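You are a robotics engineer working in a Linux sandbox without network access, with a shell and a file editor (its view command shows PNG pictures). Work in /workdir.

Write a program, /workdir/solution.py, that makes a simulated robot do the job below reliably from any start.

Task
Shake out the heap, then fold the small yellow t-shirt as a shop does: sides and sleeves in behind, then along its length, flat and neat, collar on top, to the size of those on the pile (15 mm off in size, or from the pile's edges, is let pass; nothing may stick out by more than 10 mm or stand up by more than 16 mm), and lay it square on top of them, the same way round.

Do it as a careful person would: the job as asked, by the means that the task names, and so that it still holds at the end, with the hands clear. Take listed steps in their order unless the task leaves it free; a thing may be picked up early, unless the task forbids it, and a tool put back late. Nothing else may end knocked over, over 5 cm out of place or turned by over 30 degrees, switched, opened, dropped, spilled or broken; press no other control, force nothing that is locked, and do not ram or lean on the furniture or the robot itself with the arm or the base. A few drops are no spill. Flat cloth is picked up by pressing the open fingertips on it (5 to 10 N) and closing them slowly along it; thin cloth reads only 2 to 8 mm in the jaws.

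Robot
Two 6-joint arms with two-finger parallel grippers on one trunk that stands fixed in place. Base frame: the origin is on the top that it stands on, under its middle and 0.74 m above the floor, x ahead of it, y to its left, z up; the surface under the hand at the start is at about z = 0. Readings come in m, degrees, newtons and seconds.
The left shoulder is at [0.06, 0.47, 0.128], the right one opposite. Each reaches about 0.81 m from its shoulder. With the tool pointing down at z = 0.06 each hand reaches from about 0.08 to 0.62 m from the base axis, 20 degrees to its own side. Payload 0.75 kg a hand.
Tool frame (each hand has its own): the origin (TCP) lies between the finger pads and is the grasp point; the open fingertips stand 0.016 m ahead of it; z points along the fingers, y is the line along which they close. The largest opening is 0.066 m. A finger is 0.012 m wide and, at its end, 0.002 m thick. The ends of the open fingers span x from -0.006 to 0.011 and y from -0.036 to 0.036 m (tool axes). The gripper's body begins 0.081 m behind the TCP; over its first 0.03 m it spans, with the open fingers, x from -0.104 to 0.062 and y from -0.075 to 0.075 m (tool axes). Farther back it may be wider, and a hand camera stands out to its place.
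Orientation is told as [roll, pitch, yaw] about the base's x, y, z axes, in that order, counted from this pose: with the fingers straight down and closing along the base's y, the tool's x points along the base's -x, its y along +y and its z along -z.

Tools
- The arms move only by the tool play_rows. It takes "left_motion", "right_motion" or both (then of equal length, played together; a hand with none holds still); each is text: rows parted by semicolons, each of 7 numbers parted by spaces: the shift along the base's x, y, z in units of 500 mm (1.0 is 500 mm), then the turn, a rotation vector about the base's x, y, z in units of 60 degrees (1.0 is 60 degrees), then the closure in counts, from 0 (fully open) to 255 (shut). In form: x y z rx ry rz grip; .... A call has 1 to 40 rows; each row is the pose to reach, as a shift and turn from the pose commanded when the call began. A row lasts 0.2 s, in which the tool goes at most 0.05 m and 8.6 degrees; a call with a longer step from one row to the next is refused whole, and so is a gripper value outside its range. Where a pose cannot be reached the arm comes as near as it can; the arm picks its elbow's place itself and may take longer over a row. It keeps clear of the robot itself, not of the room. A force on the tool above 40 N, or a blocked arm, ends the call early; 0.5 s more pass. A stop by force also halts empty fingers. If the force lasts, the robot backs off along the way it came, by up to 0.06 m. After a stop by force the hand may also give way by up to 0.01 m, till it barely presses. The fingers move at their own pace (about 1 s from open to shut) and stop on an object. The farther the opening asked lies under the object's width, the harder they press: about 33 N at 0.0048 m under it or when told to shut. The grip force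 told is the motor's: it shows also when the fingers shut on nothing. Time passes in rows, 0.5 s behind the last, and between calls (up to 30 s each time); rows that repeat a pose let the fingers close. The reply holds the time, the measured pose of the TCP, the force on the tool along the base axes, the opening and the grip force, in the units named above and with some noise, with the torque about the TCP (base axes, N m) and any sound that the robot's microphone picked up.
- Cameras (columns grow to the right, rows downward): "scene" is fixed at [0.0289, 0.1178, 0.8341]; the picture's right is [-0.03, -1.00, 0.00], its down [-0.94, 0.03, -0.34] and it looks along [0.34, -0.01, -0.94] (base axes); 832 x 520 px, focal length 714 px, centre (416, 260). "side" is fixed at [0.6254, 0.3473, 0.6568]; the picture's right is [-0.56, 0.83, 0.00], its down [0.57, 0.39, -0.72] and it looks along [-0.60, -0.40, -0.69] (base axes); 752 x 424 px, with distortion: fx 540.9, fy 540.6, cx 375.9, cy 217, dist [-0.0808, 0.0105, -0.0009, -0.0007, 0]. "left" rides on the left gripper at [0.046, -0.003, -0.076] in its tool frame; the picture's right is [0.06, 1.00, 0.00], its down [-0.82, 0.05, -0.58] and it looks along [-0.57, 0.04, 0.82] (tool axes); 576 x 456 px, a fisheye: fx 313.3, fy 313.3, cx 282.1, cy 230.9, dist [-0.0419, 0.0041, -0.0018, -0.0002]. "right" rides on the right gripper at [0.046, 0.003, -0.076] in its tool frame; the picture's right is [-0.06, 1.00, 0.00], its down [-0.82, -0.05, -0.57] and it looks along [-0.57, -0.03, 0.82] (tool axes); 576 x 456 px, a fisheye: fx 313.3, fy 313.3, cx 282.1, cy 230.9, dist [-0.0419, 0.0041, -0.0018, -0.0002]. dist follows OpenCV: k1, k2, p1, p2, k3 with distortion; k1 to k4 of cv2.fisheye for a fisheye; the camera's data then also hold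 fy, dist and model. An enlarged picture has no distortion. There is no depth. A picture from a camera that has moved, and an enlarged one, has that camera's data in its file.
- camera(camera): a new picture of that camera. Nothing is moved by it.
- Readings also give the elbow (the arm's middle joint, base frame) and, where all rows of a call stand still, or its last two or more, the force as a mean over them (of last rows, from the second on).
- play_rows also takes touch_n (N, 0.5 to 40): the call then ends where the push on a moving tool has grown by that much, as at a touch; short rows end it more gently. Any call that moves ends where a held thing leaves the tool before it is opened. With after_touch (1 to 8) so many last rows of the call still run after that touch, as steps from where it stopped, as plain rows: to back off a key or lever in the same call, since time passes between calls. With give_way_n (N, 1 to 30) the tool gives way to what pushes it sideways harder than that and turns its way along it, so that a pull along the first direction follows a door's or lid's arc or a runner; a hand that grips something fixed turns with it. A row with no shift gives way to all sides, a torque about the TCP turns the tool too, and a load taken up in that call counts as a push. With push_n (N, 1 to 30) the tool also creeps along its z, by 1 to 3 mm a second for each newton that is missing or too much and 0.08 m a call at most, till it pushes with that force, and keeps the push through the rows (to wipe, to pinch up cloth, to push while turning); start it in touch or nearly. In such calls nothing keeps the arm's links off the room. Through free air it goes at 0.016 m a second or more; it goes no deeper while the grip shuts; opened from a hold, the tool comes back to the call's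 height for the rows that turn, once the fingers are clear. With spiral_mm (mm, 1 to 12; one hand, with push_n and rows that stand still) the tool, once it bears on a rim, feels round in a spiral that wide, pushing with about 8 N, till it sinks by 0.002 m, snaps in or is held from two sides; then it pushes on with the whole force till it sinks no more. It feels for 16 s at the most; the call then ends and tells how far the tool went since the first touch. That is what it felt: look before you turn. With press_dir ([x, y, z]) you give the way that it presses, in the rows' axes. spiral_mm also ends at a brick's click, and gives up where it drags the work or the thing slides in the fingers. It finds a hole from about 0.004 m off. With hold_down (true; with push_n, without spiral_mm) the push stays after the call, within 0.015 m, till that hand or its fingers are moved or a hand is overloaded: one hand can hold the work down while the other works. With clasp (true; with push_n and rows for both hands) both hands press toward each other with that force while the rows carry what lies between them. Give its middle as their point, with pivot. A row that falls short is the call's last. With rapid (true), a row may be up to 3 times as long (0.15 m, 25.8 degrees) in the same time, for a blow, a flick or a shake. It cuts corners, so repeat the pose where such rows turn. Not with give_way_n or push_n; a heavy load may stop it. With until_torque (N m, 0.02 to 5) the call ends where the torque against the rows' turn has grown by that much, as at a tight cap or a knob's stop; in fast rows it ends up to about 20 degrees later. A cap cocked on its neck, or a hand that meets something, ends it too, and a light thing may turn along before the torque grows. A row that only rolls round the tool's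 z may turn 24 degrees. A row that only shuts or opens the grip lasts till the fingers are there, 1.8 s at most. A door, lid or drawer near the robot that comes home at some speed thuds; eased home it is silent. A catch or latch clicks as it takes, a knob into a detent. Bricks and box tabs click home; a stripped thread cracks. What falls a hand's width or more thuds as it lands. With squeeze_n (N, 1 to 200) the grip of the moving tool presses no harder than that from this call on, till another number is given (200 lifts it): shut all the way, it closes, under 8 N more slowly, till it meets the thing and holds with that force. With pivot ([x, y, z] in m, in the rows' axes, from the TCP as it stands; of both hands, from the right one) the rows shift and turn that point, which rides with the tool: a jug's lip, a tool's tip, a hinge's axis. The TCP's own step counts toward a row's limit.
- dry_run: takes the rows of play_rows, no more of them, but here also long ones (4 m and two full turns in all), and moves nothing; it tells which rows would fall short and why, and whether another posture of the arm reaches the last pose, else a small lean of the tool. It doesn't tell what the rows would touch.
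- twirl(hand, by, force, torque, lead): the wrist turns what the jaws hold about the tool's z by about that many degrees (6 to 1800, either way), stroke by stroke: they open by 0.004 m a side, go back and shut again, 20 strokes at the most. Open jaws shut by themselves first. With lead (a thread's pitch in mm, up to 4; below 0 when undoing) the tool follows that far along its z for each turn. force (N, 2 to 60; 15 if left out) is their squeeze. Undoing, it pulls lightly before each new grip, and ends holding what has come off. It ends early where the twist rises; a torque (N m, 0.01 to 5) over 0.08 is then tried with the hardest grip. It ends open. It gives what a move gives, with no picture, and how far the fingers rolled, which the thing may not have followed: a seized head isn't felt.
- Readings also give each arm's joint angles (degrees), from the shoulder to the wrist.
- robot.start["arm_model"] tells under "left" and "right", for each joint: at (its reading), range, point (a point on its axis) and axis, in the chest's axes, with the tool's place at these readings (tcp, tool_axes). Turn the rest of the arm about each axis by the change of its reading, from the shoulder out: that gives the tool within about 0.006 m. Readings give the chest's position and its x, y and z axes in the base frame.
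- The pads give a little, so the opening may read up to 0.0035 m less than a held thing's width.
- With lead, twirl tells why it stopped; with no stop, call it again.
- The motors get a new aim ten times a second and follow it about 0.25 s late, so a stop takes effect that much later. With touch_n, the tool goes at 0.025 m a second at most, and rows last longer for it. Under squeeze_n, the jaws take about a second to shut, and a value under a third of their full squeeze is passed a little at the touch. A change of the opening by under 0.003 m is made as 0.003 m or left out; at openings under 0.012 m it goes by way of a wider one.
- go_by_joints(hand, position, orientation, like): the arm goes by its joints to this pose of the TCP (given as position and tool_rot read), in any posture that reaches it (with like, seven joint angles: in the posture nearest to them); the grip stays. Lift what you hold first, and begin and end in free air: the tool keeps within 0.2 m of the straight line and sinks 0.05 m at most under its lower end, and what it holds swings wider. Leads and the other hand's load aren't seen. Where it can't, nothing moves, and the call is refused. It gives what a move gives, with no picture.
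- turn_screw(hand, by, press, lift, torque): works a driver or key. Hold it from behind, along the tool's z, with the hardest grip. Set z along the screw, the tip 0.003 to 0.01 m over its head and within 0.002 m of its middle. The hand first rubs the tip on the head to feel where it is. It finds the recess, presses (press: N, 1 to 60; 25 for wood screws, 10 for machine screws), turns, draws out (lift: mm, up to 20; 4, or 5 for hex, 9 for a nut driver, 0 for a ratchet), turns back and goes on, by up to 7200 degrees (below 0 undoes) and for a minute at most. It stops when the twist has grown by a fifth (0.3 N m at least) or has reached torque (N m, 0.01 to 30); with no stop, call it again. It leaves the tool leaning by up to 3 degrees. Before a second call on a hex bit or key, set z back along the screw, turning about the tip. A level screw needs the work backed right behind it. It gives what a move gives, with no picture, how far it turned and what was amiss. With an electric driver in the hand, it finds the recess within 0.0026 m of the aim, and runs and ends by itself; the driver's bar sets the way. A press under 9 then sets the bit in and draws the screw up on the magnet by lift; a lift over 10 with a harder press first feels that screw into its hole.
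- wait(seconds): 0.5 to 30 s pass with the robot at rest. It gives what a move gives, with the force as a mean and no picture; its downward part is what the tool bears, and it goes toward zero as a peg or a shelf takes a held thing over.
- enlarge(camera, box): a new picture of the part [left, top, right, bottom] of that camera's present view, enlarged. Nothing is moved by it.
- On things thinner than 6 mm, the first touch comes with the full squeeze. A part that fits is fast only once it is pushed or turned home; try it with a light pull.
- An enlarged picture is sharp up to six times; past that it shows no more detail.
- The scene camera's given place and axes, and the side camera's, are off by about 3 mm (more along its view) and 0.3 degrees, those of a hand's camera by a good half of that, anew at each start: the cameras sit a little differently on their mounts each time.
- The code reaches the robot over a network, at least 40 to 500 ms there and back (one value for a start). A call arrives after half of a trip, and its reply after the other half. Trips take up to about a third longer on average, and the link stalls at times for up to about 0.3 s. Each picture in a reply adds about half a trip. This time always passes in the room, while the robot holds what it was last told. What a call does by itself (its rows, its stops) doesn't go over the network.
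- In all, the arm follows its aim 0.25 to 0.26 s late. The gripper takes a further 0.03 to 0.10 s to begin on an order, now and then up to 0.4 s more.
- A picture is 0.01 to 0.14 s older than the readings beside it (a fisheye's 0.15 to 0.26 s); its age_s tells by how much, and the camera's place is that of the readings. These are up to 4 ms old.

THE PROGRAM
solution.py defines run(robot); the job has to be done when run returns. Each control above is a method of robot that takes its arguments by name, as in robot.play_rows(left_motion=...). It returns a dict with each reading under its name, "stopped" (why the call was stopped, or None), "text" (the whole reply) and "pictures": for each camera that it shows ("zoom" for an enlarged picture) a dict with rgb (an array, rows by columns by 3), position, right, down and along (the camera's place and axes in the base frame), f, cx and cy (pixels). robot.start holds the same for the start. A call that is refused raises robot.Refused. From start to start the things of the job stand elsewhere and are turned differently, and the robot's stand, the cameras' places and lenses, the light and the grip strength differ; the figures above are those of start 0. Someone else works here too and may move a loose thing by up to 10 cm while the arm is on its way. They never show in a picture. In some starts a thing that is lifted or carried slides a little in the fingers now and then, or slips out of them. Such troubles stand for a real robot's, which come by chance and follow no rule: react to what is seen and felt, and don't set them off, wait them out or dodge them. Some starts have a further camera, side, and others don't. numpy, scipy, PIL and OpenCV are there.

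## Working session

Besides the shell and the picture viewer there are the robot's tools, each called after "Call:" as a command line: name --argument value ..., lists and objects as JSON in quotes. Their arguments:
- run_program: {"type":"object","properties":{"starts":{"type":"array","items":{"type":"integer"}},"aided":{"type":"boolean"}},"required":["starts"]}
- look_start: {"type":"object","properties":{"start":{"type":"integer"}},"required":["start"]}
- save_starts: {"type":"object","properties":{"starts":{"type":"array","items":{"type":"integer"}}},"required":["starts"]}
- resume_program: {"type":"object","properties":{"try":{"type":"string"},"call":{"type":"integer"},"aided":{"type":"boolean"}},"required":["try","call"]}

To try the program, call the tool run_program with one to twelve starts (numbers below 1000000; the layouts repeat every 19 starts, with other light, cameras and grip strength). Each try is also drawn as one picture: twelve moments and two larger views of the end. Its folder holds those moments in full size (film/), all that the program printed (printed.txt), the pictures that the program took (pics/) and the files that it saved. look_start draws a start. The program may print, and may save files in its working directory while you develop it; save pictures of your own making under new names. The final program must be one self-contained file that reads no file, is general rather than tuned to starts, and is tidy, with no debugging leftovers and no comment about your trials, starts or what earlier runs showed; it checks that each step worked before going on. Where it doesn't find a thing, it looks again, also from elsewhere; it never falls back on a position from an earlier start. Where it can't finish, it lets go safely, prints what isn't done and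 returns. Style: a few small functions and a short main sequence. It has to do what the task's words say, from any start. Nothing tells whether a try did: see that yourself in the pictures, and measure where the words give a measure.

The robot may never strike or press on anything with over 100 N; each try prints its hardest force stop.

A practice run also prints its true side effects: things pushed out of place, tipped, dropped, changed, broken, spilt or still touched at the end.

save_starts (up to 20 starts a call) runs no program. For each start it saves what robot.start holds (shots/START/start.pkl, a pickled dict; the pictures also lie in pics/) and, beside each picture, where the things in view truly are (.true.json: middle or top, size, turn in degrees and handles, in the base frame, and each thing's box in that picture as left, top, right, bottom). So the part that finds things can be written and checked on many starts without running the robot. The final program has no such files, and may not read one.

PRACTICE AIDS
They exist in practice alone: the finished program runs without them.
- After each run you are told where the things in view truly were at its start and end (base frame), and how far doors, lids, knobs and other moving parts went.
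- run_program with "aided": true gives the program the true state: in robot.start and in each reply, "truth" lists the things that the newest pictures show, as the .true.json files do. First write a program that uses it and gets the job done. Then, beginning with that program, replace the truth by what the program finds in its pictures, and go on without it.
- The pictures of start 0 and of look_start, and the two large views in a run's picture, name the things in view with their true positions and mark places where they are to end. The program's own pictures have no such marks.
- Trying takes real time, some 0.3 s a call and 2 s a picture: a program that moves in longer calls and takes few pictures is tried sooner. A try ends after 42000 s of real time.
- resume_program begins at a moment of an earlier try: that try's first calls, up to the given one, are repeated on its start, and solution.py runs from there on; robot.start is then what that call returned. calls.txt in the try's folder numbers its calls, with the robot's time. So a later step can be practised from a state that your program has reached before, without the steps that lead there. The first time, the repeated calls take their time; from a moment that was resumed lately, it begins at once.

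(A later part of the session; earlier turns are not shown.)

```bash
cd /workdir; cat dev/job.py
```

```text
CAMERAS = ('scene', 'side', 'left')
FIRST = {}                       # the fixed cameras' pictures before anything is moved


def usable(arms, cameras=CAMERAS):
    return [c for c in cameras if (not arms.holds(c) if c in HANDS else c in arms.robot.start['pictures'])]


def look(arms, camera, about=None, width=None):
    """A picture, enlarged to a width round the place if one is given; a hand goes there for it and comes back."""
    if camera in HANDS:
        back, view = arms.spot[camera], spot((max(0.24, about[0] - 0.1), np.clip(about[1], 0.05, 0.48)), 0.27, 0)
        arms.move({camera: [raised(back, 0.2), view, view]}, gap=JAWS)
    picture = arms.robot.camera(camera=camera)['pictures'][camera]
    if width:
        size, point = np.array(picture['rgb'].shape[1::-1]), [*about, 0]
        half = size * min(0.5, width / 2 * picture['f'] / dist(point, picture['position']) / size[0])
        uv = np.clip(project(picture, point), half, size - half)
        picture = arms.robot.enlarge(camera=camera, box=[int(v) for v in (*(uv - half), *(uv + half))])['pictures']['zoom']
    if camera in HANDS:
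        arms.move({camera: [raised(back, 0.2), back]})
    return picture


def see(arms, colour, z, cameras=CAMERAS, about=(0.38, 0.08)):
    """The patch of that colour, whose edges lie at height z; further cameras fill in what the first one misses."""
    mask, blind = np.zeros(GRID.shape[:2], bool), True
    for camera in usable(arms, cameras):
        picture = look(arms, camera, about)
        plan, first = plan_view(picture, z), plan_view(FIRST.get(camera, picture), z)
        in_view = ndimage.binary_erosion(ndimage.binary_fill_holes(plan.any(-1)), iterations=3, border_value=1)
        mask = mask | blind & in_view & colour(plan, first)
        if mask.any():
            blind, about = blind & ~in_view, GRID[mask].mean(0)
            if not (blind & ndimage.binary_dilation(mask, iterations=2)).any():
                break
    mask = largest(mask, mask)
    if not mask.any():
        raise Mishap(f'nothing {colour.__name__} is in sight')
    return Patch(mask)


def bounds(patch, facing):
    """The frame and the size of the smallest rectangle round the patch."""
    middle, _, angle = cv2.minAreaRect((patch.outline * 1000).astype('f4'))
    frame = np.array([*np.divide(middle, 1000), near_angle(angle, facing, 90)])
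    return frame, np.ptp(within(frame, patch.outline), axis=0)


def extents(patch, frame, way, places):
    """How far the patch reaches toward one side of the frame (way, in degrees), at places along that side."""
    out, along = within(frame + (0, 0, way), patch.outline).T
    return np.array([out[abs(along - place) < 0.003].max(initial=0) for place in places])


def neckline(picture, frame, step=0.0005):
    """How clearly a seam curves as deep below the neck's edge as it does on the front; None where it can't be seen."""
    plan = plan_view(picture, 0.005, placed(frame, np.dstack(np.mgrid[0.02:-0.12:-step, 0.05:-0.05:-step])))
    cloth = yellowness(plan, 2) > 0.25
    edge = np.argmax(cloth[:, 80:120].mean(1) > 0.5)
    if not 10 < edge < 130 or not plan[edge - 10, 100].any() or cloth[edge + 50:edge + 135, 20:180].mean() < 0.98:
        return None
    dark = ndimage.gaussian_filter(np.log(plan[edge:edge + 150, :, 1] + 10.0), (1.3, 3), order=(2, 0))
    depth, middle, radius, across = np.mgrid[0.038:0.068:step, -0.02:0.02:21j, 0.035:0.06:4j, -0.026:0.026:27j]
    seams = ndimage.map_coordinates(dark, [(depth - across ** 2 / (2 * radius)) / step, (0.05 - middle - across) / step], order=1)
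    return np.percentile(seams, 30, axis=-1).max() / np.median(abs(dark[60:]))


def front_up(arms, frame):
    for camera in usable(arms):
        clearness = neckline(look(arms, camera, placed(frame, (-0.05, 0)), 0.24), frame)
        if clearness is not None:
            return clearness > 2
    raise Mishap('the collar is not in sight')


# ---------------------------------------------------------------- shaking out

FLAT = np.array([0.515, 0.045, 0])         # where both hands reach both fold lines
LANE = np.array([(0.15, -0.08), (0.6, 0.22)])


def draw_out(arms, over, lane):
    """Lift the shirt with the left hand, shake it and trail it along a lane."""
    h = 'left'
    high, dip, first = spot((0.27, 0.03), 0.58, -60), spot((0.27, 0.03), 0.48, -60), spot(lane[0], 0.48, -60)
    arms.move({h: [spot(over, 0.25, -60), high]})
    arms.move({h: [dip, high, dip, high, high]}, 0.14, rapid=True)
    arms.move({h: [raised(first, 0.5), first, first, spot((0.1, 0.9) @ lane, 0.06, -60), spot(lane[1], 0.02, -60)]},
              [0.04, 0.04, 0.04, 0.028, 0.014])
    if not arms.holds(h):
        raise Mishap('the cloth slipped from the fingers')


def trail(arms, shirt, xy):
    """Draw the shirt out from one point until it lies long; gives the end still held and the loose end."""
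    h = 'left'
    for tries_left in 2, 1, 0:
        inward = GRID[(dist(GRID, shirt.nearest(xy)) < 0.05) & (shirt.field < 0)].mean(0)
        pinch(arms, {h: spot(xy, 0, near_angle(heading(inward - xy) + 90, arms.azimuth(h, xy), 180))}, middle=shirt.middle)
        draw_out(arms, (xy + shirt.middle) / 2, LANE)
        shirt = see(arms, yellow, 0.004)
        xy = shirt.tip(dist(shirt.outline, LANE[1]))
        note('rope', dist(xy, LANE[1]))  # DBG
        if dist(xy, LANE[1]) > 0.33:
            return shirt, LANE[1], xy
        let_go(arms, [h], 0.045)
        arms.move({h: [spot(LANE[1], 0.13, -60)]})
    raise Mishap('the heap stays bunched')


def spread(arms, shirt, left, right):
    """Take the shirt by two points, shake it out between the hands and lay it down away from the robot."""
    yaw = {h: 0 if arms.holds(h) else -90 * SIDE[h] for h in HANDS}
    def hold(span):
        return {h: spot((0, SIDE[h] * span / 2), 0, yaw[h]) for h in HANDS}
    start, above = np.array([*(left + right) / 2, near_angle(heading(left - right) - 90, 0)]), np.array([0.3, 0.06, 0])
    pinch(arms, {h: w for h, w in posed(hold(dist(left, right)), start).items() if not arms.holds(h)}, middle=shirt.middle)
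    carry(arms, hold(min(dist(left, right), 0.415)), [((start + above) / 2, 0.2)], 0.045)
    wide = hold(min(dist(left, right) + 0.03, 0.415))
    carry(arms, wide, [(above, 0.44)], 0.045)
    carry(arms, wide, [(above, 0.38, (0.07, 0)), (above, 0.45)] * 2 + [(above, 0.44)], 0.14, rapid=True)
    carry(arms, wide, [(above, z, (-0.15, 0)) for z in (0.4, 0.36, 0.33)] + [(above, 0.012, (0.24, 0))], [0.035] * 3 + [0.03])
    let_go(arms)
    park(arms)


def lift_hem(arms, frame, corners, z):
    """Raise the hem so that the collar falls out, and draw the shirt back to the folding place."""
    def hold(inward):
        return {h: spot(corners[h] - (0, inward * SIDE[h]), 0, 0) for h in HANDS}
    bunched = np.clip((0.249 - dist(*corners.values())) / 2, 0, 0.012)
    lifted = hold(0.016 - bunched)
    pinch(arms, posed(hold(0.004), frame), 0.038, frame[:2])
    carry(arms, lifted, [(FLAT, 0.16, (0.21, 0)), (FLAT, 0.27, (0.28, 0)), (FLAT, 0.32, (0.37, 0)), (FLAT, z, (0.36, 0))])
    carry(arms, lifted, [(FLAT, 0.2, (0.18, 0)), (FLAT, 0.05, (0.05, 0), (15, 0)), (FLAT, 0.004, (0, 0), (15, 0))], [0.04, 0.04, 0.025])
    let_go(arms, gap=0.044)
    carry(arms, hold(-bunched), [(FLAT, 0.012, (-0.004, 0), (10, 0))], 0.01)
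    park(arms)


def turn_over(arms, shirt, frame):
    """Lift the shirt by its left side and lay it down to the right, like a page."""
    seen, goal = within(frame, shirt.outline), np.array([0.53, 0.07, 8])
    sleeve, corner = (within(frame, shirt.tip(seen @ way, 0.02)) for way in ((0.8, 1), (-1, 1)))
    def station(w, across, z, side):
        return spot(placed(goal, (w[0], across - side * w[1])), z + (1 - abs(side)) * w[1], w[3])
    hold = {'left': spot(np.minimum(sleeve, 0.18), 0, -45), 'right': spot(corner, 0, 80)}
    pinch(arms, posed(hold, frame), 0.038, shirt.middle)
    arms.move({h: [station(w, -0.06, 0.14, -1), station(w, 0.02, 0.17, 0), station(w, 0.02, 0.27, 0), station(w, 0.2, 0.27, 0),
                   station(w, 0.2, 0.22, 0), station(w, 0.04, 0.045, 1), station(w, 0, 0.008, 1)] for h, w in hold.items()},
              [0.04] * 4 + [0.02, 0.03, 0.025])
    snap(arms, 'side')  # DBG
    let_go(arms, gap=0.044)
    park(arms)


def lies_flat(shirt, frame, match, body, square):
    across = within(frame, shirt.outline)[:, 1]
    return (match['collar'] > 0.55 and match['collar'] + match['shoulders'] > 1.3 and min(square.values()) > 0.8
            and close_to(frame, body, 0.022, 5) and min(across.max(), -across.min()) > 0.16)


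def shake_out(arms):
    """Work until the shirt lies flat, front up, in the folding place; gives its shape and frame."""
    lifts, stuck = 0, False
    for _ in range(24):
        shirt = see(arms, yellow, 0.004)
        (frame, match), (body, square) = SHIRT.fit(shirt), BODY.fit(shirt, range(-24, 25, 4))
        note('fit', frame, list(match.values()), body, list(square.values()), shirt.area)  # DBG
        flat = lies_flat(shirt, frame, match, body, square) and close_to(frame, FLAT, 0.045, 8)
        if flat and front_up(arms, frame):
            return shirt, frame
        seen = within(body, shirt.outline)
        hem = {h: seen[np.argmax(seen @ [-1, SIDE[h]] - (seen[:, 0] > -0.3))] + (0.018, -0.018 * SIDE[h]) for h in HANDS}
        hem_free = abs(body[2]) < 35 and shirt.area > 0.066 and min(square.values()) > (0.55 if shirt.area > 0.095 else 0.72)
        cuffs = [shirt.tip(shirt.outline @ toward(frame[2] - 75 * SIDE[h])) for h in HANDS]
        cuffs_free = (match['collar'] + match['shoulders'] > 1.4 and abs(frame[2]) > 105 and shirt.area > 0.055
                      and dist(*cuffs) > 0.31 and all(arms.radius(h, xy) < 0.65 for h, xy in zip(HANDS, cuffs)))
        try:
            if flat and not stuck:
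                turn_over(arms, shirt, frame)
            elif hem_free and lifts < 3 and not stuck:
                lift_hem(arms, body, hem, (0.32, 0.38, 0.35)[lifts])
                lifts += 1
                continue
            elif cuffs_free and not stuck:
                spread(arms, shirt, *cuffs)
            else:
                far = np.maximum(0, dist(shirt.outline, arms.shoulder['left'][:2]) - 0.6)
                core = shirt.outline.mean(0) + 0.1 * toward(30) * (shirt.area > 0.04)
                spread(arms, *trail(arms, shirt, shirt.tip(dist(shirt.outline, core) - 3 * far, 0.013)))
            lifts, stuck = 0, False
        except Mishap as trouble:
            print(f'Taking a new hold: {trouble}.')
            clear_hands(arms)
            lifts, stuck = 0, not stuck
    raise Mishap('the shirt would not lie flat')


# ---------------------------------------------------------------- folding

FOLD = {-1: (0.074, 0.073), 1: (0.074, 0.073)}      # the fold lines from the shirt's middle, at shoulder and hem
UPPER_HALF = 0.196
PILE_SIZE, PILE_TOP = np.array([0.199, 0.18]), 0.041


def pair(half, left, right):
    """A hold from both sides, the fingers leaning inward by so many degrees."""
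    return {'left': spot((0, half), 0, -90, (0, -left)), 'right': spot((0, -half), 0, 90, (0, right))}


def pat(arms, hold, frame, places, z, gap):
    """Press the creases down with the open fingertips."""
    carry(arms, hold, [(frame, z + 0.11, places[0])] + [(frame, z + up, place) for place in places for up in (0.055, 0.018, 0, 0, 0.055)],
          0.048, gap=gap)
    park(arms, hold)


def fold_side(arms, shirt, frame, goal, s):
    """Lift the shirt along a fold line, so that the side and sleeve hang, and lay it down over them."""
    line = np.arange(-0.45, 0.03, 0.001)
    line = line[shirt.off(placed(frame, np.c_[line, 0 * line + s * FOLD[s][0]])) < 0]
    if len(line) < 320:
        raise Mishap('the shirt has not stayed flat')
    def hold(stretch):
        return {h: spot((a, s * b), 0, 0)
                for h, a, b in zip(HANDS[::s], (line[-1] - 0.024 + stretch, line[0] + 0.02 - stretch), FOLD[s])}
    def station(where, z, inward, tilt=0):
        return where, z, (0, -s * inward), (0, -s * tilt)
    pinch(arms, posed(hold(0), frame), 0.036, placed(frame, (-0.2, s * 0.075)))
    carry(arms, hold(0.004), [station(frame, 0.08, 0.055), station(goal, 0.16, 0.12)], 0.03)
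    carry(arms, hold(0.004), [station(goal, 0.16, 0.152)] * 3, 0.03, trim=True)
    carry(arms, hold(0.004), [station(goal, 0.132, 0.126), station(goal, 0.05, 0.057, 15), station(goal, 0.016, 0.013, 28)], 0.02)
    let_go(arms, gap=0.02)
    carry(arms, hold(0.004), [station(goal, 0.06, -0.009, 25)], 0.018)
    park(arms)
    return see(arms, yellow, 0.008)


def fold_sides(arms, shirt, frame):
    """Fold both sides and sleeves in behind; gives the frame of the strip that is left."""
    goal, along = np.array([FLAT[0], -0.004, 0]), np.linspace(-0.35, -0.06, 30)
    shirt = fold_side(arms, shirt, frame, goal, -1)
    edge = -extents(shirt, goal, -90, along)
    slope, offset = np.polyfit(along, edge, 1)
    frame = np.array([*placed(goal, (0, offset + FOLD[-1][0])), np.degrees(slope + np.ptp(FOLD[-1]) / 0.33)])
    note('edge', frame, np.ptp(edge - slope * along))  # DBG
    if np.ptp(edge - slope * along) > 0.022 or dist(frame[:2], goal[:2]) > 0.045 or abs(frame[2]) > 10:
        raise Mishap('the first side is not folded straight')
    shirt = fold_side(arms, shirt, frame, frame, 1)
    strip, size = bounds(shirt, 0)
    widths = extents(shirt, strip, -90, along + 0.19) + extents(shirt, strip, 90, -along - 0.19)
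    note('strip', strip, size, widths.min(), widths.mean(), widths.max()); profile(shirt, strip, (0.15, 0.08, 0, -0.08, -0.17))  # DBG
    if abs(widths.mean() - 0.145) > 0.016 or np.ptp(widths) > 0.025 or size[0] < 0.365:
        raise Mishap('the sides are not folded in evenly')
    pat(arms, pair(size[1] / 2 - 0.02, 24, 24), strip, [(a, 0) for a in (0.125, 0.045, -0.035, -0.11, -0.162)], 0.002, 0.043)
    return strip


def make_strip(arms):
    for _ in range(4):
        flat = shake_out(arms)
        try:
            return fold_sides(arms, *flat)
        except Mishap as trouble:
            print(f'Shaking out again: {trouble}.')
            clear_hands(arms)
    raise Mishap('the sides would not fold in evenly')


def fold_onto(arms, shirt, pile):
    """Hang the strip from its middle, lay it on the pile with the hem half underneath, and pat it flat."""
    def station(ahead, z, tilt=0):
        return pile, PILE_TOP + z, (ahead, -0.002), (tilt, 0)
    strip, size = bounds(shirt, 0)
    note('strip1', strip, size); profile(shirt, strip, np.array([0.35, 0.15, -0.1, -0.35]) * size[0])  # DBG
    if size[0] < 0.365 or size[1] > 0.18 or abs(strip[2]) > 20:
        raise Mishap('the folded sides have come undone')
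    left, right = (extents(shirt, strip, way, (-0.035, 0, 0.035)).max() for way in (90, -90))
    crease = np.array([*placed(strip, (size[0] / 2 - UPPER_HALF, (left - right) / 2)), strip[2]])
    slack, taut = pair(U - 0.003, LT, RT), pair(U + 0.003, LT, RT)
    pinch(arms, posed(pair(U, LT, RT), crease), 0.042)
    carry(arms, slack, [(crease, 0.06), (crease, 0.285)], 0.03)
    carry(arms, slack, [station(0.14, 0.25), station(0.117, 0.225)], 0.03)
    snap(arms, 'side')  # DBG
    carry(arms, slack, [station(0.11, 0.185), station(0.063, 0.157)], 0.022, trim=True)
    carry(arms, taut, [station(-0.006, 0.1, 5)], 0.022, trim=True)
    carry(arms, taut, [station(-0.051, 0.05, 12), station(-0.071, 0.022, 20)], 0.022, trim=True)
    let_go(arms, gap=0.024)
    carry(arms, taut, [station(-0.095, 0.07, 15)], 0.015, trim=True)
    carry(arms, pair(0.12, 0, 0), [station(-0.085, 0.14)])
    park(arms)
    pat(arms, {'left': spot((0, 0), 0, -90)}, pile, [(a, b) for a in (-0.053, 0.038) for b in (-0.02, 0.02, 0.058, -0.058)],
        PILE_TOP + 0.008, 0.048)


def check_fold(shirt, pile):
    """Measure the folded shirt against the pile under it."""
    frame, size = bounds(shirt, pile[2])
    sides = [extents(shirt, pile, way, np.linspace(-0.065, 0.065, 27)) for way in (0, 90, 180, 270)]
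    seen = within(pile, shirt.outline)
    off_size, off_edge = abs(size - PILE_SIZE).max(), abs([seen.max(0), -seen.min(0)] - PILE_SIZE / 2).max()
    sticks_out = max(side.max() - np.percentile(side, 70) for side in sides)
    print(f'Folded to {size[0] * 1000:.0f} x {size[1] * 1000:.0f} mm, up to {off_edge * 1000:.0f} mm off the edges of the pile.')
    note('check', off_size, off_edge, sticks_out, frame[2] - pile[2])  # DBG
    if max(off_size, off_edge) > 0.013 or sticks_out > 0.008 or abs(frame[2] - pile[2]) > 8:
        raise Mishap('the folded shirt does not match the pile')


def take_off(arms, shirt, pile):
    """Take a badly laid shirt away from the pile and put it down beside it."""
    xy, z = placed(pile, (0.045, -0.045)), PILE_TOP + 0.004
    if shirt.off(xy[None])[0] > -0.01:
        xy = shirt.tip(dist(shirt.outline, pile[:2]))
        z = z * (abs(within(pile, xy)) < PILE_SIZE / 2 + 0.02).all()
    pinch(arms, {'left': spot(xy, z, -60)}, middle=shirt.middle)
    draw_out(arms, xy, np.array([(0.15, -0.07), (0.5, -0.04)]))
    clear_hands(arms)


# ---------------------------------------------------------------- the pile

def find_pile(arms, colour, about=(0.36, 0.42, 0)):
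    """The pile's frame, by the outline of its top shirt, seen with the fixed cameras or else with the left hand's."""
    h, facing = 'left', round(about[2])
    aside = spot((0.11, 0.18), 0.1, -70) if about[1] > 0.26 else PARK[h]
    arms.move({h: [raised(arms.spot[h], 0.17), raised(aside, 0.17), aside, aside]}, gap=JAWS)
    for cameras in CAMERAS, [h], [h]:
        try:
            patch = see(arms, colour, 0.03 if colour is green else 0.05, cameras, about)
        except Mishap:
            continue
        frame, match = FOLDED.fit(patch, range(facing - 56, facing + 57, 4))
        note('pile', cameras[0], frame, list(match.values()), patch.area)  # DBG
        if patch.area > 0.025 and np.mean(list(match.values())) > (0.7 if colour is green else 0.5):
            return frame
        about = patch.middle
    raise Mishap('the pile is not to be found')


def slide_pile(arms, pile, goal, colour=green):
    """Slide the pile by pressing lightly on its top."""
    h = 'left'
    for _ in range(3):
        on = spot(pile, PILE_TOP + (0.003 if colour is green else 0.012), -40)
        arms.move({h: [raised(arms.spot[h], 0.15), raised(on, 0.13), raised(on, on[2] + 0.02), on]}, [0.048, 0.048, 0.045, 0.01], JAWS)
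        arms.move({h: [on] * 4}, push_n=7)
        arms.move({h: [spot(goal, on[2], on[3] + goal[2] - pile[2])] * 2}, 0.02, push_n=7)
        park(arms, [h])
        pile = find_pile(arms, colour, goal)
        if close_to(pile, goal, 0.03, 12):
            return pile
    raise Mishap('the pile would not slide')


def push_pile(arms, pile, goal, way):
    """Push the pile along an arc by its lowest shirt; way is the side pushed toward, in degrees from the collar."""
    def behind(frame, back):
        facing = frame[2] + way
        return spot(frame[:2] - back * toward(facing), 0.012, frame[2] - way, 32 * toward(facing))
    h, half = 'left', 0.085 if way else 0.094
    bend = (pile + goal) / 2
    bend[:2] = pile[:2] + dist(pile[:2], goal[:2]) / 2 * toward(pile[2] + way)
    arc = [behind((1 - t) ** 2 * pile + 2 * t * (1 - t) * bend + t * t * goal, half) for t in np.linspace(0, 1, 5)]
    start, off = behind(pile, half + 0.035), raised(behind(goal, half + 0.035), 0.025)
    arms.move({h: [raised(arms.spot[h], 0.17), raised(start, 0.17), raised(start, 0.04), start]}, [0.048] * 3 + [0.015], JAWS)
    arms.move({h: arc + [arc[-1], off, raised(off, 0.17)]}, [0.012] + [0.018] * 6 + [0.045])


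def return_pile(arms, pile, home):
    """Push the pile back to its place from the side, which leaves the top shirt untouched."""
    for _ in range(5):
        turn = np.clip(2 * heading(home - pile) - 180 - pile[2], home[2] - 8, home[2] + 8) - pile[2]
        ahead, left = within(pile + (0, 0, turn / 2), home[:2])
        note('return', pile, home, turn, ahead, left)  # DBG
        if dist(pile[:2], home[:2]) < 0.025 or max(ahead, left) < 0.02:
            break
        if ahead > 0.03 and left > 0.19:
            goal, way = np.array([*placed(pile, (0, left - 0.15)), pile[2] - 2]), 90
        elif ahead > min(0.03, left):
            goal, way = np.array([*placed(pile, (ahead, 0)), pile[2]]), 0
        else:
            goal, way = np.array([*home[:2], pile[2] + np.clip(turn - 5, -220 * left, 220 * left)]), 90
        push_pile(arms, pile, goal, way)
        pile = find_pile(arms, yellow, goal)
    if not close_to(pile, home, 0.036, 22):
        slide_pile(arms, pile, home, yellow)


# ---------------------------------------------------------------- the job

def fold_shirt(arms):
    home = None
    for tries_left in reversed(range(5)):
        strip = make_strip(arms)
        pile = find_pile(arms, green)
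        home = pile if home is None else home
        pile = slide_pile(arms, pile, np.array([0.31, strip[1] + 0.178, 0]))
        try:
            fold_onto(arms, see(arms, yellow, 0.008), pile)
            check_fold(see(arms, yellow, 0.052), pile)
            break
        except Mishap as trouble:
            clear_hands(arms)
            if not tries_left:
                return_pile(arms, pile, home)
                raise
            print(f'Beginning again: {trouble}.')
            take_off(arms, see(arms, yellow, 0.03), pile)
            slide_pile(arms, find_pile(arms, green, pile), home)
            park(arms, ['left'])
    return_pile(arms, pile, home)


def run(robot):
    arms = Arms(robot)
    robot.arms = arms  # DBG
    try:
        for h in HANDS:
            arms.jump(h, PARK[h])
        FIRST.update({camera: look(arms, camera) for camera in usable(arms, CAMERAS[:2])})
        try:
            fold_shirt(arms)
        finally:
            clear_hands(arms)
        print('The shirt lies folded on the pile.')
    except (Mishap, robot.Refused) as trouble:
        print(f'Not done: {trouble}.')
```

```bash
cd /workdir; cat dev/dbg.py dev/v6.py; cat dev/q22.py dev/q23.py dev/q24.py dev/tops.py dev/mont.py
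```

```text
# ================================================================ DEBUG
import builtins, os, time, traceback
T0 = time.time()
try: START = int(os.getcwd().split('start')[-1].split('_')[0])
except ValueError: START = int(os.environ.get('START', 0))
def print(*a):
    with open('log.txt', 'a') as f: builtins.print(*a, file=f)
def note(*a):
    print('  ', *[x if isinstance(x, str) else str(np.round(x, 3).tolist()).replace(', ', ',') for x in a])
TRUTH = {}
class Spy:
    def __init__(s, robot):
        s.r, s.start, s.Refused, s.arms, s.n, s.shots, s.last = robot, robot.start, robot.Refused, None, 0, 0, None
        s.note(s.start)
        if 'arm_model' not in s.start or 'left_position' not in s.start:
            s.start = dict(robot.wait(seconds=0.5), arm_model={h: {'point': [0, [0.06, 0.47 * SIDE[h], 0]]} for h in HANDS})
            s.start['pictures'] = {c: robot.camera(camera=c)['pictures'][c] for c in ('scene', 'side')}
    def note(s, r):
        for t in r.get('truth') or []:
            if 'yellow t-shirt' in t['name']: TRUTH['shirt'] = t
            if 'folded green' in t['name']: TRUTH['pile'] = t
            if 'folded orange' in t['name']: TRUTH['under'] = t
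    def __getattr__(s, name):
        def call(**k):
            r = s.last = getattr(s.r, name)(**k); s.n += 1; s.note(r)
            if name in ('play_rows', 'go_by_joints'):
                tag = '/'.join(f.name for f in traceback.extract_stack()[-6:-1] if f.name not in ('call', 'play', 'move', 'run', 'main', 'carry', '<module>', '_run_code'))
                hs = [h for h in HANDS if h + '_motion' in k or k.get('hand') == h]
                extra = [l for l in r['text'].split('\n') if not l.startswith(('left_', 'right_', 'chest', 'time_s', 'stops so far', 'hardest press')) and 'joints allow' not in l]
                print(f"#{s.n} {r['time_s']:.1f}s/{time.time()-T0:.0f} {tag}", *[f"| {h[0]} {np.round(s.arms.spot[h][:3] * 1000).astype(int).tolist()} e{np.round(1000 * (r[h + '_position'] - s.arms.pose[h][0])).astype(int).tolist()} F{np.round(r[h + '_ft_force']).astype(int).tolist()} w{r[h + '_grip_width'] * 1000:.1f}".replace(', ', ',') for h in hs], *(['!!'] if any(extra) else []), *extra)
            return r
        return call
_see, _look, PICS = see, look, []
def look(arms, camera, about=None, width=None):
    p = _look(arms, camera, about, width); PICS.append((camera, p)); return p
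def see(arms, colour, z, cameras=CAMERAS, about=(0.38, 0.08)):
    if arms.reading['time_s'] > CAP and traceback.extract_stack()[-2].name == 'shake_out': raise TimeoutError
    try:
        P = None; PICS.clear()
        P = _see(arms, colour, z, cameras, about)
        return P
    finally:
        s = arms.robot; im = 0; t = TRUTH.get('shirt')
        for c, p in PICS[::-1]:
            v = plan_view(p, z)[:, :, ::-1]; im = np.where(v.any(-1, keepdims=True), v, im).astype('u1')
        im = np.ascontiguousarray(im)
        if t and colour is yellow:
            note('truth', t['own_corners'], 'neck', t['neck'], 'open', t['lies_open'], 'top', t['top_z'])
            for p, col in zip(t['own_corners'] + [t['neck']], [(0, 0, 255), (255, 0, 255), (255, 0, 0), (255, 255, 0), (0, 255, 0)]):
                cv2.circle(im, tuple(int(v) for v in to_map(p[:2])), 7, col, 2)
        if z > 0.02 and 'pile' in TRUTH:
            p = np.array([*TRUTH['pile']['centre'][:2], TRUTH['pile']['yaw'] + 90])
            note('truepile', p, 'under', within(p, TRUTH['under']['centre'][:2]) if 'under' in TRUTH else '', *(['BOX', within(p, np.array(t['corners'])[:, :2]), 'top', t['top_z']] if colour is yellow and t else []))
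        if P is not None:
            for p in P.outline[::12]: cv2.circle(im, tuple(int(v) for v in to_map(p)), 1, (255, 255, 255), -1)
            np.save(f'out{s.shots:02d}.npy', P.outline.astype('f4'))
        x0 = 0 if P is not None and P.middle[1] > 0.27 else 260
        im = im[30:630, x0:x0 + 620].copy(); cv2.putText(im, f'{s.n} ' + traceback.extract_stack()[-2].name, (5, 590), 0, 1.3, (0, 0, 255), 3)
        print(f'   top{s.shots:02d} (call {s.n})', *[c for c, p in PICS])
        cv2.imwrite(f'top{s.shots:02d}.jpg', im); s.shots += 1
def snap(arms, *cams):
    for c in cams:
        try:
            if c == 'side':
                p = np.mean([arms.spot[h][:3] for h in HANDS if arms.gap[h] == 0] or [[0.31, 0.2, 0.1]], 0) * [1, 1, 0.55]
                if 'side' not in TRUTH: TRUTH['side'] = arms.robot.camera(camera=c)['pictures'][c]
                size = np.array(TRUTH['side']['rgb'].shape[1::-1])
                uv = np.clip(project(TRUTH['side'], p), [150, 94], size - [150, 94])
                r = arms.robot.enlarge(camera=c, box=[int(v) for v in (*(uv - [150, 94]), *(uv + [150, 94]))])['pictures']['zoom']
            else:
                r = arms.robot.camera(camera=c)['pictures'][c]
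            cv2.imwrite(f'snap{arms.robot.n:03d}.jpg', r['rgb'][:, :, ::-1])
        except (arms.robot.Refused, KeyError): pass
def true_face_up(frame):
    c = np.array(TRUTH['shirt']['own_corners'])[:, :2]
    return within(frame, c[3])[1] > within(frame, c[2])[1]
def profile(patch, frame, aheads):
    q = within(frame, patch.outline); t = TRUTH.get('shirt')
    edges = [[f(q[abs(q[:, 0] - a) < 0.004, 1], initial=0) for f in (np.max, np.min)] for a in aheads]
    note('profile', edges, *(['neck', within(frame, t['neck'][:2]), 'own', within(frame, np.array(t['own_corners'])[:, :2])] if t else []))
def zooms(arms, pile):
    for c in usable(arms, CAMERAS[:2]):
        p = _look(arms, c, pile[:2] + 0.05 / 0.7 * (pile[:2] - FIRST[c]['position'][:2]), 0.42)
        cv2.imwrite(f'pack_{c}{arms.robot.n:03d}.jpg', p['rgb'][:, :, ::-1])
_front_up = front_up
def front_up(arms, frame):
    r = _front_up(arms, frame); out = []
    for c in usable(arms, CAMERAS if ALL_FACES else CAMERAS[:1]):
        p = _look(arms, c, placed(frame, (-0.05, 0)), 0.24); out.append(f'{c} {neckline(p, frame)}'[:len(c) + 6])
        cv2.imwrite(f'face_{c}{arms.robot.n:03d}.jpg', plan_view(p, 0.005, placed(frame, np.dstack(np.mgrid[0:-0.1:-0.0005, 0.07:-0.07:-0.0005])))[:, :, ::-1])
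    note('FACE', str('shirt' in TRUTH and true_face_up(frame)), frame, 'said', str(r), *out)
    return r
_check_fold, CHECKS = check_fold, []
def check_fold(packet, pile):
    q = within(pile, packet.outline); CHECKS.append(1)
    note('packet', *bounds(packet, 0), q.min(0), q.max(0), pile); profile(packet, pile, (0.06, 0, -0.07))
    zooms(SPY[0].arms, pile)
    late = SPY[0].arms.reading['time_s'] > LIMIT
    try: _check_fold(packet, pile)
    except Mishap:
        note('CHECK FAILED')
        if not late: raise
    if FORCE and len(CHECKS) == 1 and not late: raise Mishap('forced')
_run, SPY = run, []
def run(robot):
    SPY.append(Spy(robot)); note('VARIANT', VARIANT)
    try: _run(SPY[0])
    except TimeoutError: return note('CAPPED')
    except Exception: print(traceback.format_exc()); raise
    if 'pile' in TRUTH:
        arms = SPY[0].arms; arms.move({'left': [spot((0.11, 0.18), 0.17, -70), spot((0.11, 0.18), 0.1, -70)]})
        packet = see(arms, yellow, 0.052); pile = np.array([*TRUTH['pile']['centre'][:2], TRUTH['pile']['yaw'] + 90]); q = within(pile, packet.outline)
        note('final', *bounds(packet, pile[2]), q.min(0), q.max(0), pile); profile(packet, pile, (0.06, 0, -0.07)); zooms(arms, pile)

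STARTS = [3829, 3887, 3909, 3929, 3950, 3952, 3987, 3863, 1900, 2084, 1983, 2106]
V = STARTS.index(START) if START in STARTS else 0
LIMIT, CAP, ALL_FACES, FORCE = 0, 230, False, False
U, LT, RT = [(0.029, 34, 44), (0.019, 35, 48)][V % 2]
VARIANT = [U]
def return_pile(*a): raise TimeoutError
import sys,glob,re,json,numpy as np
num=lambda d:int(d.split('start')[1].split('_')[0])
def arrs(l): return [np.array(json.loads(x)) for x in re.findall(r'\[[-\d.,\[\]e]+\]',l)]
r=lambda v:str(np.round(np.array(v,float)*1000).astype(int).tolist()).replace(', ',',')
for d in sorted(glob.glob(f'runs/{sys.argv[1]}_start*'),key=num):
    if len(sys.argv)>2 and str(num(d)) not in sys.argv[2].split(','): continue
    L=open(d+'/log.txt').read().split('\n'); t=0; seq=''; top=''
    print('==',num(d),[l for l in L if 'VARIANT' in l][0].split()[-1])
    def out(*a):
        global seq
        print(f'  {t:.0f}s {top}',seq,*a); seq=''
    for i,l in enumerate(L):
        if l.startswith('#'): t=float(l.split()[1].split('s')[0])
        if l.startswith('   top'): top=l.split()[0][3:]
        if l.startswith('   fit'):
            nxt=next((x for x in L[i+1:] if x.startswith('#') and 'pinch' in x),'')
            seq+='H' if 'lift_hem' in nxt else 'T' if 'trail' in nxt else 'C' if 'spread' in nxt else ''
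        if l.startswith('   FACE'): w=l.split(); out('FACE',w[1],*w[4:])
        if l.startswith('   edge'): edge=l.split()[-1]
        if l.startswith('   strip '):
            p=arrs(L[i+1]); out('strip',edge,r(arrs(l)[1]),r(l.split()[-3:]),'w',r(p[0][:,0]-p[0][:,1]),*(['neck',r(p[1][1]),'own',r(p[2][:,1])] if len(p)>1 else []))
        if l.startswith(('   packet','   final')):
            a=arrs(l);p=arrs(L[i+1]); tp=[x for x in L[:i] if x.startswith('   truepile')]
            out(l.split()[0],r(a[1]),'lo',r(a[2]),'hi',r(a[3]),'w',r(p[0][:,0]-p[0][:,1]),*(['neck',r(p[1]),'hem',r(p[2][:2]),'top',tp[-1].split()[-1]] if tp else []))
        if l.startswith('   check'): print('      ',l.strip(),'FAILED' if 'FAILED' in L[i+1] else 'ok')
        if l and l[0] not in '# ' and not l.startswith(('Folded to','The shirt lies')) or 'CAPPED' in l: out(l[:90])
"""packet zooms (scene), the ones at checks"""
import sys,glob,cv2,numpy as np
from mont import mont
num=lambda d:int(d.split('start')[1].split('_')[0])
cam=sys.argv[2] if len(sys.argv)>2 else 'scene'
fs=[]
for d in sorted(glob.glob(f'runs/{sys.argv[1]}_start*'),key=num):
    f=sorted(glob.glob(d+f'/pack_{cam}*.jpg')); fs+=f[:-1] if '   final' in open(d+'/log.txt').read() else f
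ims=[]
for f in fs:
    im=cv2.imread(f); w=im.shape[1]; im=im[:,w//2-300:w//2+300].copy(); cv2.putText(im,f.split('start')[1][:-4].replace('/pack_'+cam,' '),(5,30),0,1,(0,255,0),2); ims.append(im)
mont(ims,'dev/m.png',5,400,347)
import sys,glob,re,json,numpy as np
num=lambda d:int(d.split('start')[1].split('_')[0])
def arrs(l): return [np.array(json.loads(x)) for x in re.findall(r'\[[-\d.,\[\]e]+\]',l)]
r=lambda v:str(np.round(np.array(v,float)*1000).astype(int).tolist()).replace(', ',',')
g=[]
for run in sys.argv[1:]:
  for d in sorted(glob.glob(f'runs/{run}_start*'),key=num):
    L=open(d+'/log.txt').read().split('\n'); V=[l for l in L if 'VARIANT' in l][0].split()[-1]
    for i,l in enumerate(L):
        if l.startswith('   strip1'): p=arrs(L[i+1]); w=p[0][:,0]-p[0][:,1]; own=p[2]; neck=p[1]; g=[]; k=0
        if l.count('|')==2: g.append('/'.join(re.findall(r' w([\d.]+)',l)))
        if l.startswith('   packet'):
            k+=1
            if k!=(2 if run=='018' else 1): continue
            p=arrs(L[i+1]); W=p[0][:,0]-p[0][:,1]
            print(run,num(d),V,'strip',r(w[[0,2]]),'n',r(neck[1]),'own',r(own[:,1]),'grip',g[1],g[2],'flare',r(W[0]-w[1:3].mean()),'LR',r(p[0][0]),'n',r(p[1][1]),'own',r(p[2][:,1]))
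import sys,glob,cv2,numpy as np
from mont import mont
# usage: RUN W [glob] [starts,comma]   one row per start
run=sys.argv[1]; w=int(sys.argv[2]); pat=sys.argv[3] if len(sys.argv)>3 else 'top*.jpg'
num=lambda d:int(d.split('start')[1].split('_')[0])
ds=sorted(glob.glob(f'runs/{run}_start*'),key=num)
if len(sys.argv)>4: ds=[d for d in ds if str(num(d)) in sys.argv[4].split(',')]
fs=[f for f in (sorted(glob.glob(d+'/'+pat)) for d in ds) if f]
n=max(map(len,fs))
im=cv2.imread(fs[0][0]); h=int(w*im.shape[0]/im.shape[1])
blank=np.zeros((h,w,3),'u1')
mont([f[i] if i<len(f) else blank for f in fs for i in range(n)],'/workdir/dev/m.png',n,w,h)
import sys,cv2,numpy as np
def mont(files,out,cols=2,w=832,h=None):
    ims=[]
    for f in files:
        im=cv2.imread(f) if isinstance(f,str) else f
        hh=h or int(w*520/832)
        s=min(w/im.shape[1],hh/im.shape[0])
        im=cv2.resize(im,(int(im.shape[1]*s),int(im.shape[0]*s)),interpolation=cv2.INTER_AREA if s<1 else cv2.INTER_CUBIC)
        c=np.zeros((hh,w,3),np.uint8); c[:im.shape[0],:im.shape[1]]=im
        if isinstance(f,str): cv2.putText(c,f.replace('runs/','').replace('/pics','').replace('.png','').replace('.jpg','').replace('start','s'),(3,13),0,0.45,(0,255,0),1)
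        ims.append(c)
    while len(ims)%cols: ims.append(ims[0]*0)
    cv2.imwrite(out,np.vstack([np.hstack(ims[i:i+cols]) for i in range(0,len(ims),cols)]))
if __name__=='__main__':
    wh=sys.argv[2].split('x')
    mont(sys.argv[3:],'/workdir/dev/m.png',int(sys.argv[1]),int(wh[0]),int(wh[1]) if len(wh)>1 else None)
```

```bash
cd /workdir; python3 dev/q22.py 021 | cut -c1-230; python3 dev/q24.py 021
```

```text
== 1900 [0.029]
  81s 03 TH FACE True True scene 10.19
  139s 05  strip 0.004 [404,156] [148,151,153] w [154,152,152,151,148] neck -22 own [25,-7,41,-35]
  225s 09  packet [201,200] lo [-99,-99] hi [102,102] w [200,186,156] neck [83,-33] hem [[91,71],[101,-38]] top 0.076
       check 0.02 0.012 0.002 2.631 FAILED
  231s 09     CAPPED
== 1983 [0.029]
  76s 03 TH FACE True True scene 8.856
  134s 05  strip 0.007 [401,162] [147,151,159] w [147,147,149,152,160] neck -16 own [44,-29,-4,-44]
  222s 09  packet [211,193] lo [-107,-92] hi [104,101] w [192,179,161] neck [91,-30] hem [[72,79],[84,-26]] top 0.076
       check 0.013 0.011 0.009 1.92 FAILED
  228s 09     CAPPED
== 2084 [0.019]
  157s 06 TTCH FACE False False scene 0.567
  248s 08 T    CAPPED
== 2106 [0.019]
  97s 04 THH FACE True True scene 10.58
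  153s 06  strip 0.003 [388,155] [140,147,155] w [146,141,147,151,153] neck -2 own [20,-14,-34,-31]
  241s 10  packet [200,236] lo [-89,-124] hi [111,113] w [227,190,133] neck [95,-22] hem [[72,85],[69,-33]] top 0.084
       check 0.056 0.034 0.016 1.203 FAILED
  247s 10     CAPPED
== 3829 [0.029]
  80s 03 TH FACE True True scene 9.301
  138s 05  strip 0.002 [391,154] [141,149,151] w [148,148,151,151,140] neck -2 own [31,-7,61,-36]
  227s 09  packet [200,180] lo [-106,-94] hi [101,87] w [179,171,155] neck [82,-16] hem [[66,32],[71,-11]] top 0.072
       check 0.001 0.006 0.01 3.876 FAILED
  232s 09     CAPPED
== 3863 [0.019]
  123s 05 TCH FACE False False scene 0.338
  251s 09 TT    CAPPED
== 3887 [0.019]
  110s 04 TCH FACE True True scene 8.958
  170s 06  strip 0.005 [400,167] [155,159,163] w [161,159,160,160,159] neck -3 own [64,-4,0,-38]
  264s 10  packet [201,182] lo [-99,-87] hi [105,96] w [178,171,163] neck [86,-8] hem [[98,76],[76,2]] top 0.072
       check 0.002 0.006 0.01 2.767 FAILED
  271s 10     CAPPED
== 3909 [0.029]
  98s 04 TCH FACE True True scene 8.717
  155s 06  strip 0.003 [391,144] [126,137,144] w [124,132,138,143,141] neck 22 own [11,-8,28,-35]
  246s 10  packet [201,173] lo [-94,-88] hi [107,86] w [173,162,150] neck [90,1] hem [[70,47],[86,-20]] top 0.075
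       check 0.007 0.008 0.003 0.728 ok
  252s 10     CAPPED
== 3929 [0.019]
  121s 04 TCH FACE True True scene 10.26
  186s 06  strip 0.008 [408,153] [138,145,152] w [151,147,147,142,142] neck 8 own [12,12,34,21]
  288s 10  packet [213,175] lo [-107,-107] hi [106,72] w [176,165,155] neck [110,-17] hem [[22,-6],[66,-36]] top 0.084
       check 0.014 0.018 0.007 -3.783 FAILED
  296s 10     CAPPED
== 3950 [0.029]
  76s 03 TH FACE True True scene 9.755
  128s 05  strip 0.002 [388,148] [138,143,147] w [139,139,143,146,143] neck -5 own [8,0,15,-36]
  215s 09  packet [208,215] lo [-98,-114] hi [111,104] w [212,191,148] neck [94,18] hem [[80,61],[52,-9]] top 0.072
       check 0.035 0.024 0.008 4.428 FAILED
  219s 09     CAPPED
== 3952 [0.019]
  15s 00 T Taking a new hold: stopped in row 7 (left hand): the held thing left the tool; the command
  91s 04 TH FACE True True scene None
  150s 06  strip 0.004 [386,146] [131,139,145] w [134,136,138,142,146] neck -7 own [26,-7,42,-32]
  234s 10  packet [217,156] lo [-112,-87] hi [105,69] w [150,150,140] neck [91,-20] hem [[43,8],[64,-21]] top 0.075
       check 0.024 0.021 0.009 0.264 FAILED
  240s 10     CAPPED
== 3987 [0.029]
  110s 04 TCH FACE True True scene 7.903
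  168s 06  strip 0.005 [396,153] [142,145,150] w [151,146,148,145,146] neck 13 own [41,2,59,-20]
  260s 10  packet [207,211] lo [-81,-117] hi [126,94] w [211,185,136] neck [86,-5] hem [[123,71],[94,-24]] top 0.071
       check 0.031 0.027 0.008 -0.264 FAILED
  267s 10     CAPPED
021 1900 [0.029] strip [156,153] n -23 own [23,-1,38,-33] grip 5.9/4.3 5.9/4.0 flare 47 LR [102,-98] n -33 own [71,-38,25,-28]
021 1983 [0.029] strip [154,153] n -16 own [39,-28,-3,-44] grip 7.5/7.0 7.1/5.8 flare 41 LR [101,-91] n -30 own [79,-26,-8,-46]
021 2106 [0.019] strip [145,150] n -1 own [20,-11,-34,-31] grip 4.7/2.9 2.9/2.9 flare 79 LR [103,-124] n -22 own [85,-33,-42,21]
021 3829 [0.029] strip [153,155] n -2 own [24,-10,59,-37] grip 7.0/6.7 4.6/6.1 flare 25 LR [86,-93] n -16 own [32,-11,35,-38]
021 3887 [0.019] strip [161,161] n -3 own [66,-4,3,-39] grip 8.4/6.8 7.0/6.3 flare 16 LR [95,-83] n -8 own [76,2,24,-47]
021 3909 [0.029] strip [142,147] n 11 own [10,-8,23,-39] grip 7.0/6.3 6.7/4.6 flare 29 LR [86,-87] n 1 own [47,-20,3,-48]
021 3929 [0.019] strip [156,149] n 7 own [14,12,34,21] grip 3.8/6.5 3.4/5.3 flare 26 LR [69,-107] n -17 own [-6,-36,13,-4]
021 3950 [0.029] strip [143,146] n -1 own [9,2,13,-37] grip 7.3/2.6 6.6/2.6 flare 69 LR [104,-108] n 18 own [61,-9,-96,-10]
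021 3952 [0.019] strip [136,143] n -11 own [28,-7,38,-38] grip 6.5/6.8 5.4/6.5 flare 10 LR [66,-84] n -20 own [8,-21,21,-51]
021 3987 [0.029] strip [152,151] n 13 own [34,1,54,-23] grip 4.6/3.8 4.2/3.6 flare 62 LR [94,-117] n -5 own [71,-24,-49,-67]
```

```bash
cd /workdir; for r in 020 021; do for d in runs/${r}_start*; do echo "== $d"; grep -E "slide_pile|truepile|^   pile" $d/log.txt | grep -v "find_pile\|park" | head -9 | cut -c1-130 | sed 's/fold_shirt\///' | awk 'NR<=7'; done; done 2>/dev/null | grep -v "^   pile" | head -130
```

```text
== runs/020_start1920
   truepile [0.355,0.475,-24.0] under [0.002,0.003]
   truepile [0.355,0.475,-24.0] under [0.002,0.003]
#243 531.8s/5260 slide_pile/call | l [364,471,44] e[-1,-1,-1] F[0,0,2] w65.9
#244 533.2s/5262 slide_pile/call | l [364,471,44] e[0,0,-8] F[0,1,6] w65.9
#245 537.2s/5270 slide_pile/call | l [310,164,44] e[4,7,-10] F[-2,8,9] w65.1
== runs/020_start3807
   truepile [0.415,0.385,-14.0] under [0.004,0.005]
#156 382.6s/3908 slide_pile/call | l [420,384,44] e[-1,1,-1] F[1,0,4] w66.0
#157 384.0s/3910 slide_pile/call | l [420,384,44] e[0,2,-7] F[0,1,6] w66.0
#158 387.2s/3916 slide_pile/call | l [310,172,44] e[6,8,-10] F[-2,7,10] w66.0
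   truepile [0.311,0.182,-1.0] under [0.006,0.005]
== runs/020_start3829
   truepile [0.396,0.43,30.0] under [0.004,0.006]
#82 197.5s/1612 slide_pile/call | l [400,429,44] e[-1,0,-2] F[0,-1,3] w66.1
#83 199.0s/1614 slide_pile/call | l [400,429,44] e[-1,0,-6] F[0,0,7] w66.1
#84 202.8s/1620 slide_pile/call | l [310,173,44] e[5,8,-8] F[-2,7,9] w65.5
   truepile [0.309,0.179,4.0] under [0.006,0.007]
== runs/020_start3843
== runs/020_start3863
   truepile [0.3,0.453,-13.0] under [0.004,0.005]
#128 301.6s/2619 slide_pile/call | l [294,455,44] e[0,0,0] F[0,0,4] w65.9
#129 303.1s/2621 slide_pile/call | l [294,455,44] e[0,0,-6] F[0,1,6] w65.9
#130 307.0s/2628 slide_pile/call | l [310,162,44] e[3,7,-8] F[-4,9,11] w65.5
   truepile [0.318,0.159,1.0] under [0.006,0.006]
== runs/020_start3887
   truepile [0.332,0.452,-11.0] under [0.003,0.004]
#73 169.9s/1303 slide_pile/call | l [330,454,44] e[0,1,-1] F[1,1,4] w65.5
#74 171.4s/1305 slide_pile/call | l [330,454,44] e[0,1,-6] F[0,0,6] w65.4
#75 175.2s/1311 slide_pile/call | l [310,188,44] e[3,6,-10] F[-5,8,10] w64.8
   truepile [0.317,0.201,-2.0] under [0.006,0.006]
== runs/020_start3909
   truepile [0.318,0.465,-12.0] under [0.003,0.005]
#83 195.7s/1603 slide_pile/call | l [325,465,44] e[0,0,0] F[0,-1,3] w65.7
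#84 197.2s/1605 slide_pile/call | l [325,465,44] e[0,0,-7] F[1,0,7] w65.7
#85 201.1s/1611 slide_pile/call | l [310,173,44] e[3,6,-9] F[-3,8,9] w65.0
   truepile [0.305,0.18,2.0] under [0.006,0.011]
== runs/020_start3929
   truepile [0.385,0.462,-15.0] under [0.003,0.005]
#83 217.5s/1615 slide_pile/call | l [378,459,44] e[-1,-1,-1] F[0,0,2] w66.1
#84 219.2s/1617 slide_pile/call | l [378,459,44] e[-2,-1,-6] F[0,0,6] w66.1
#85 223.3s/1623 slide_pile/call | l [310,172,44] e[4,7,-9] F[-2,8,8] w65.4
   truepile [0.322,0.184,0.0] under [0.005,0.006]
== runs/020_start3950
   truepile [0.347,0.374,23.0] under [0.006,0.009]
#82 179.4s/1546 slide_pile/call | l [349,369,44] e[-2,1,-1] F[2,0,3] w66.0
#83 180.8s/1548 slide_pile/call | l [349,369,44] e[-1,0,-6] F[0,0,5] w66.0
#84 183.8s/1552 slide_pile/call | l [310,167,44] e[3,7,-9] F[-3,7,10] w65.6
   truepile [0.311,0.179,4.0] under [0.008,0.007]
== runs/020_start3952
   truepile [0.339,0.412,-35.0] under [-0.001,0.004]
#92 188.2s/1471 slide_pile/call | l [335,408,44] e[-1,0,-1] F[0,0,4] w66.1
#93 189.6s/1472 slide_pile/call | l [335,408,44] e[-1,0,-8] F[-1,0,6] w66.1
#94 193.0s/1478 slide_pile/call | l [310,164,44] e[3,6,-9] F[-4,9,10] w65.3
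   truepile [0.315,0.178,0.0] under [0.005,0.005]
== runs/020_start3987
   truepile [0.434,0.466,-24.0] under [0.002,0.002]
#82 189.8s/1461 slide_pile/call | l [441,467,44] e[-1,1,-1] F[1,0,4] w65.7
#83 191.4s/1463 slide_pile/call | l [441,467,44] e[0,1,-8] F[-1,0,6] w65.7
#84 195.6s/1470 slide_pile/call | l [310,176,44] e[4,6,-10] F[-1,5,7] w65.3
   truepile [0.307,0.184,-2.0] under [0.006,0.006]
== runs/020_start77009
== runs/021_start1900
   truepile [0.339,0.412,-35.0] under [-0.001,0.004]
#66 163.5s/1850 slide_pile | l [338,418,44] e[-1,-1,-1] F[1,0,3] w65.7
#67 165.0s/1852 slide_pile | l [338,418,44] e[-1,0,-8] F[0,0,7] w66.0
#68 168.6s/1859 slide_pile | l [310,180,44] e[3,4,-9] F[-3,8,9] w65.3
   truepile [0.317,0.183,-1.0] under [-0.007,0.034]
== runs/021_start1983
   truepile [0.415,0.385,-14.0] under [0.004,0.005]
#66 158.7s/1859 slide_pile | l [413,388,44] e[-1,1,-1] F[1,0,2] w65.6
#67 160.2s/1861 slide_pile | l [413,388,44] e[-1,1,-7] F[0,0,5] w65.5
#68 163.5s/1867 slide_pile | l [310,186,44] e[5,7,-10] F[-2,5,10] w66.0
   truepile [0.318,0.192,-1.0] under [0.006,0.006]
== runs/021_start2084
== runs/021_start2106
   truepile [0.434,0.465,-24.0] under [0.002,0.003]
#76 177.6s/2166 slide_pile | l [432,465,44] e[-2,0,-1] F[1,0,4] w65.9
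#77 179.0s/2168 slide_pile | l [432,465,44] e[0,1,-7] F[0,0,7] w65.9
#78 183.1s/2177 slide_pile | l [310,178,44] e[5,8,-9] F[-3,7,11] w65.9
   truepile [0.315,0.189,-1.0] under [0.005,0.006]
== runs/021_start3829
   truepile [0.396,0.43,30.0] under [0.004,0.006]
#66 162.5s/2115 slide_pile | l [400,429,44] e[-1,1,0] F[2,1,3] w65.5
#67 164.0s/2117 slide_pile | l [400,429,44] e[-1,0,-6] F[1,0,6] w65.5
#68 167.8s/2124 slide_pile | l [310,169,44] e[4,7,-8] F[-2,6,10] w65.0
   truepile [0.309,0.174,3.0] under [0.006,0.006]
== runs/021_start3863
== runs/021_start3887
   truepile [0.332,0.452,-11.0] under [0.003,0.004]
#78 196.3s/2236 slide_pile | l [330,454,44] e[-1,-1,0] F[-1,0,4] w65.9
#79 197.8s/2239 slide_pile | l [330,454,44] e[0,0,-5] F[1,0,6] w65.9
#80 201.6s/2246 slide_pile | l [310,186,44] e[4,5,-9] F[-4,8,11] w65.0
   truepile [0.316,0.199,-3.0] under [0.005,0.007]
== runs/021_start3909
   truepile [0.318,0.465,-12.0] under [0.003,0.005]
#77 180.0s/2224 slide_pile | l [324,464,44] e[0,0,1] F[1,-1,3] w65.9
#78 181.4s/2226 slide_pile | l [324,464,44] e[0,-1,-7] F[0,0,5] w65.9
#79 185.3s/2234 slide_pile | l [310,184,44] e[3,6,-10] F[-4,8,8] w65.2
   truepile [0.305,0.192,1.0] under [0.006,0.008]
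== runs/021_start3929
   truepile [0.385,0.462,-15.0] under [0.003,0.005]
#77 212.3s/2451 slide_pile | l [378,459,44] e[-1,-1,-1] F[1,0,3] w66.1
#78 214.1s/2453 slide_pile | l [378,459,44] e[0,-2,-6] F[1,0,5] w66.1
#79 218.4s/2462 slide_pile | l [310,163,44] e[5,6,-9] F[-2,7,8] w65.4
   truepile [0.319,0.175,2.0] under [0.009,0.024]
== runs/021_start3950
   truepile [0.347,0.374,23.0] under [0.006,0.009]
#66 151.0s/1985 slide_pile | l [349,369,44] e[0,-1,0] F[0,0,3] w66.0
#67 152.4s/1987 slide_pile | l [349,369,44] e[0,-1,-6] F[0,-1,6] w66.0
#68 155.4s/1992 slide_pile | l [310,173,44] e[5,7,-8] F[-2,7,11] w65.6
   truepile [0.312,0.185,3.0] under [0.007,0.007]
== runs/021_start3952
   truepile [0.339,0.412,-35.0] under [-0.001,0.004]
#83 173.7s/1992 slide_pile | l [335,408,44] e[0,0,-1] F[0,-1,3] w66.1
#84 175.1s/1994 slide_pile | l [335,408,44] e[0,-1,-7] F[0,0,6] w66.1
#85 178.3s/2000 slide_pile | l [310,173,44] e[4,5,-9] F[-3,7,8] w65.5
   truepile [0.313,0.185,-1.0] under [0.006,0.006]
== runs/021_start3987
   truepile [0.434,0.466,-24.0] under [0.002,0.002]
#77 194.0s/2230 slide_pile | l [441,467,44] e[-2,1,0] F[2,0,4] w65.5
#78 195.5s/2232 slide_pile | l [441,467,44] e[-1,1,-8] F[1,0,9] w65.3
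#79 199.9s/2241 slide_pile | l [310,172,44] e[5,6,-10] F[-2,7,8] w65.1
   truepile [0.307,0.176,-1.0] under [0.006,0.006]
```

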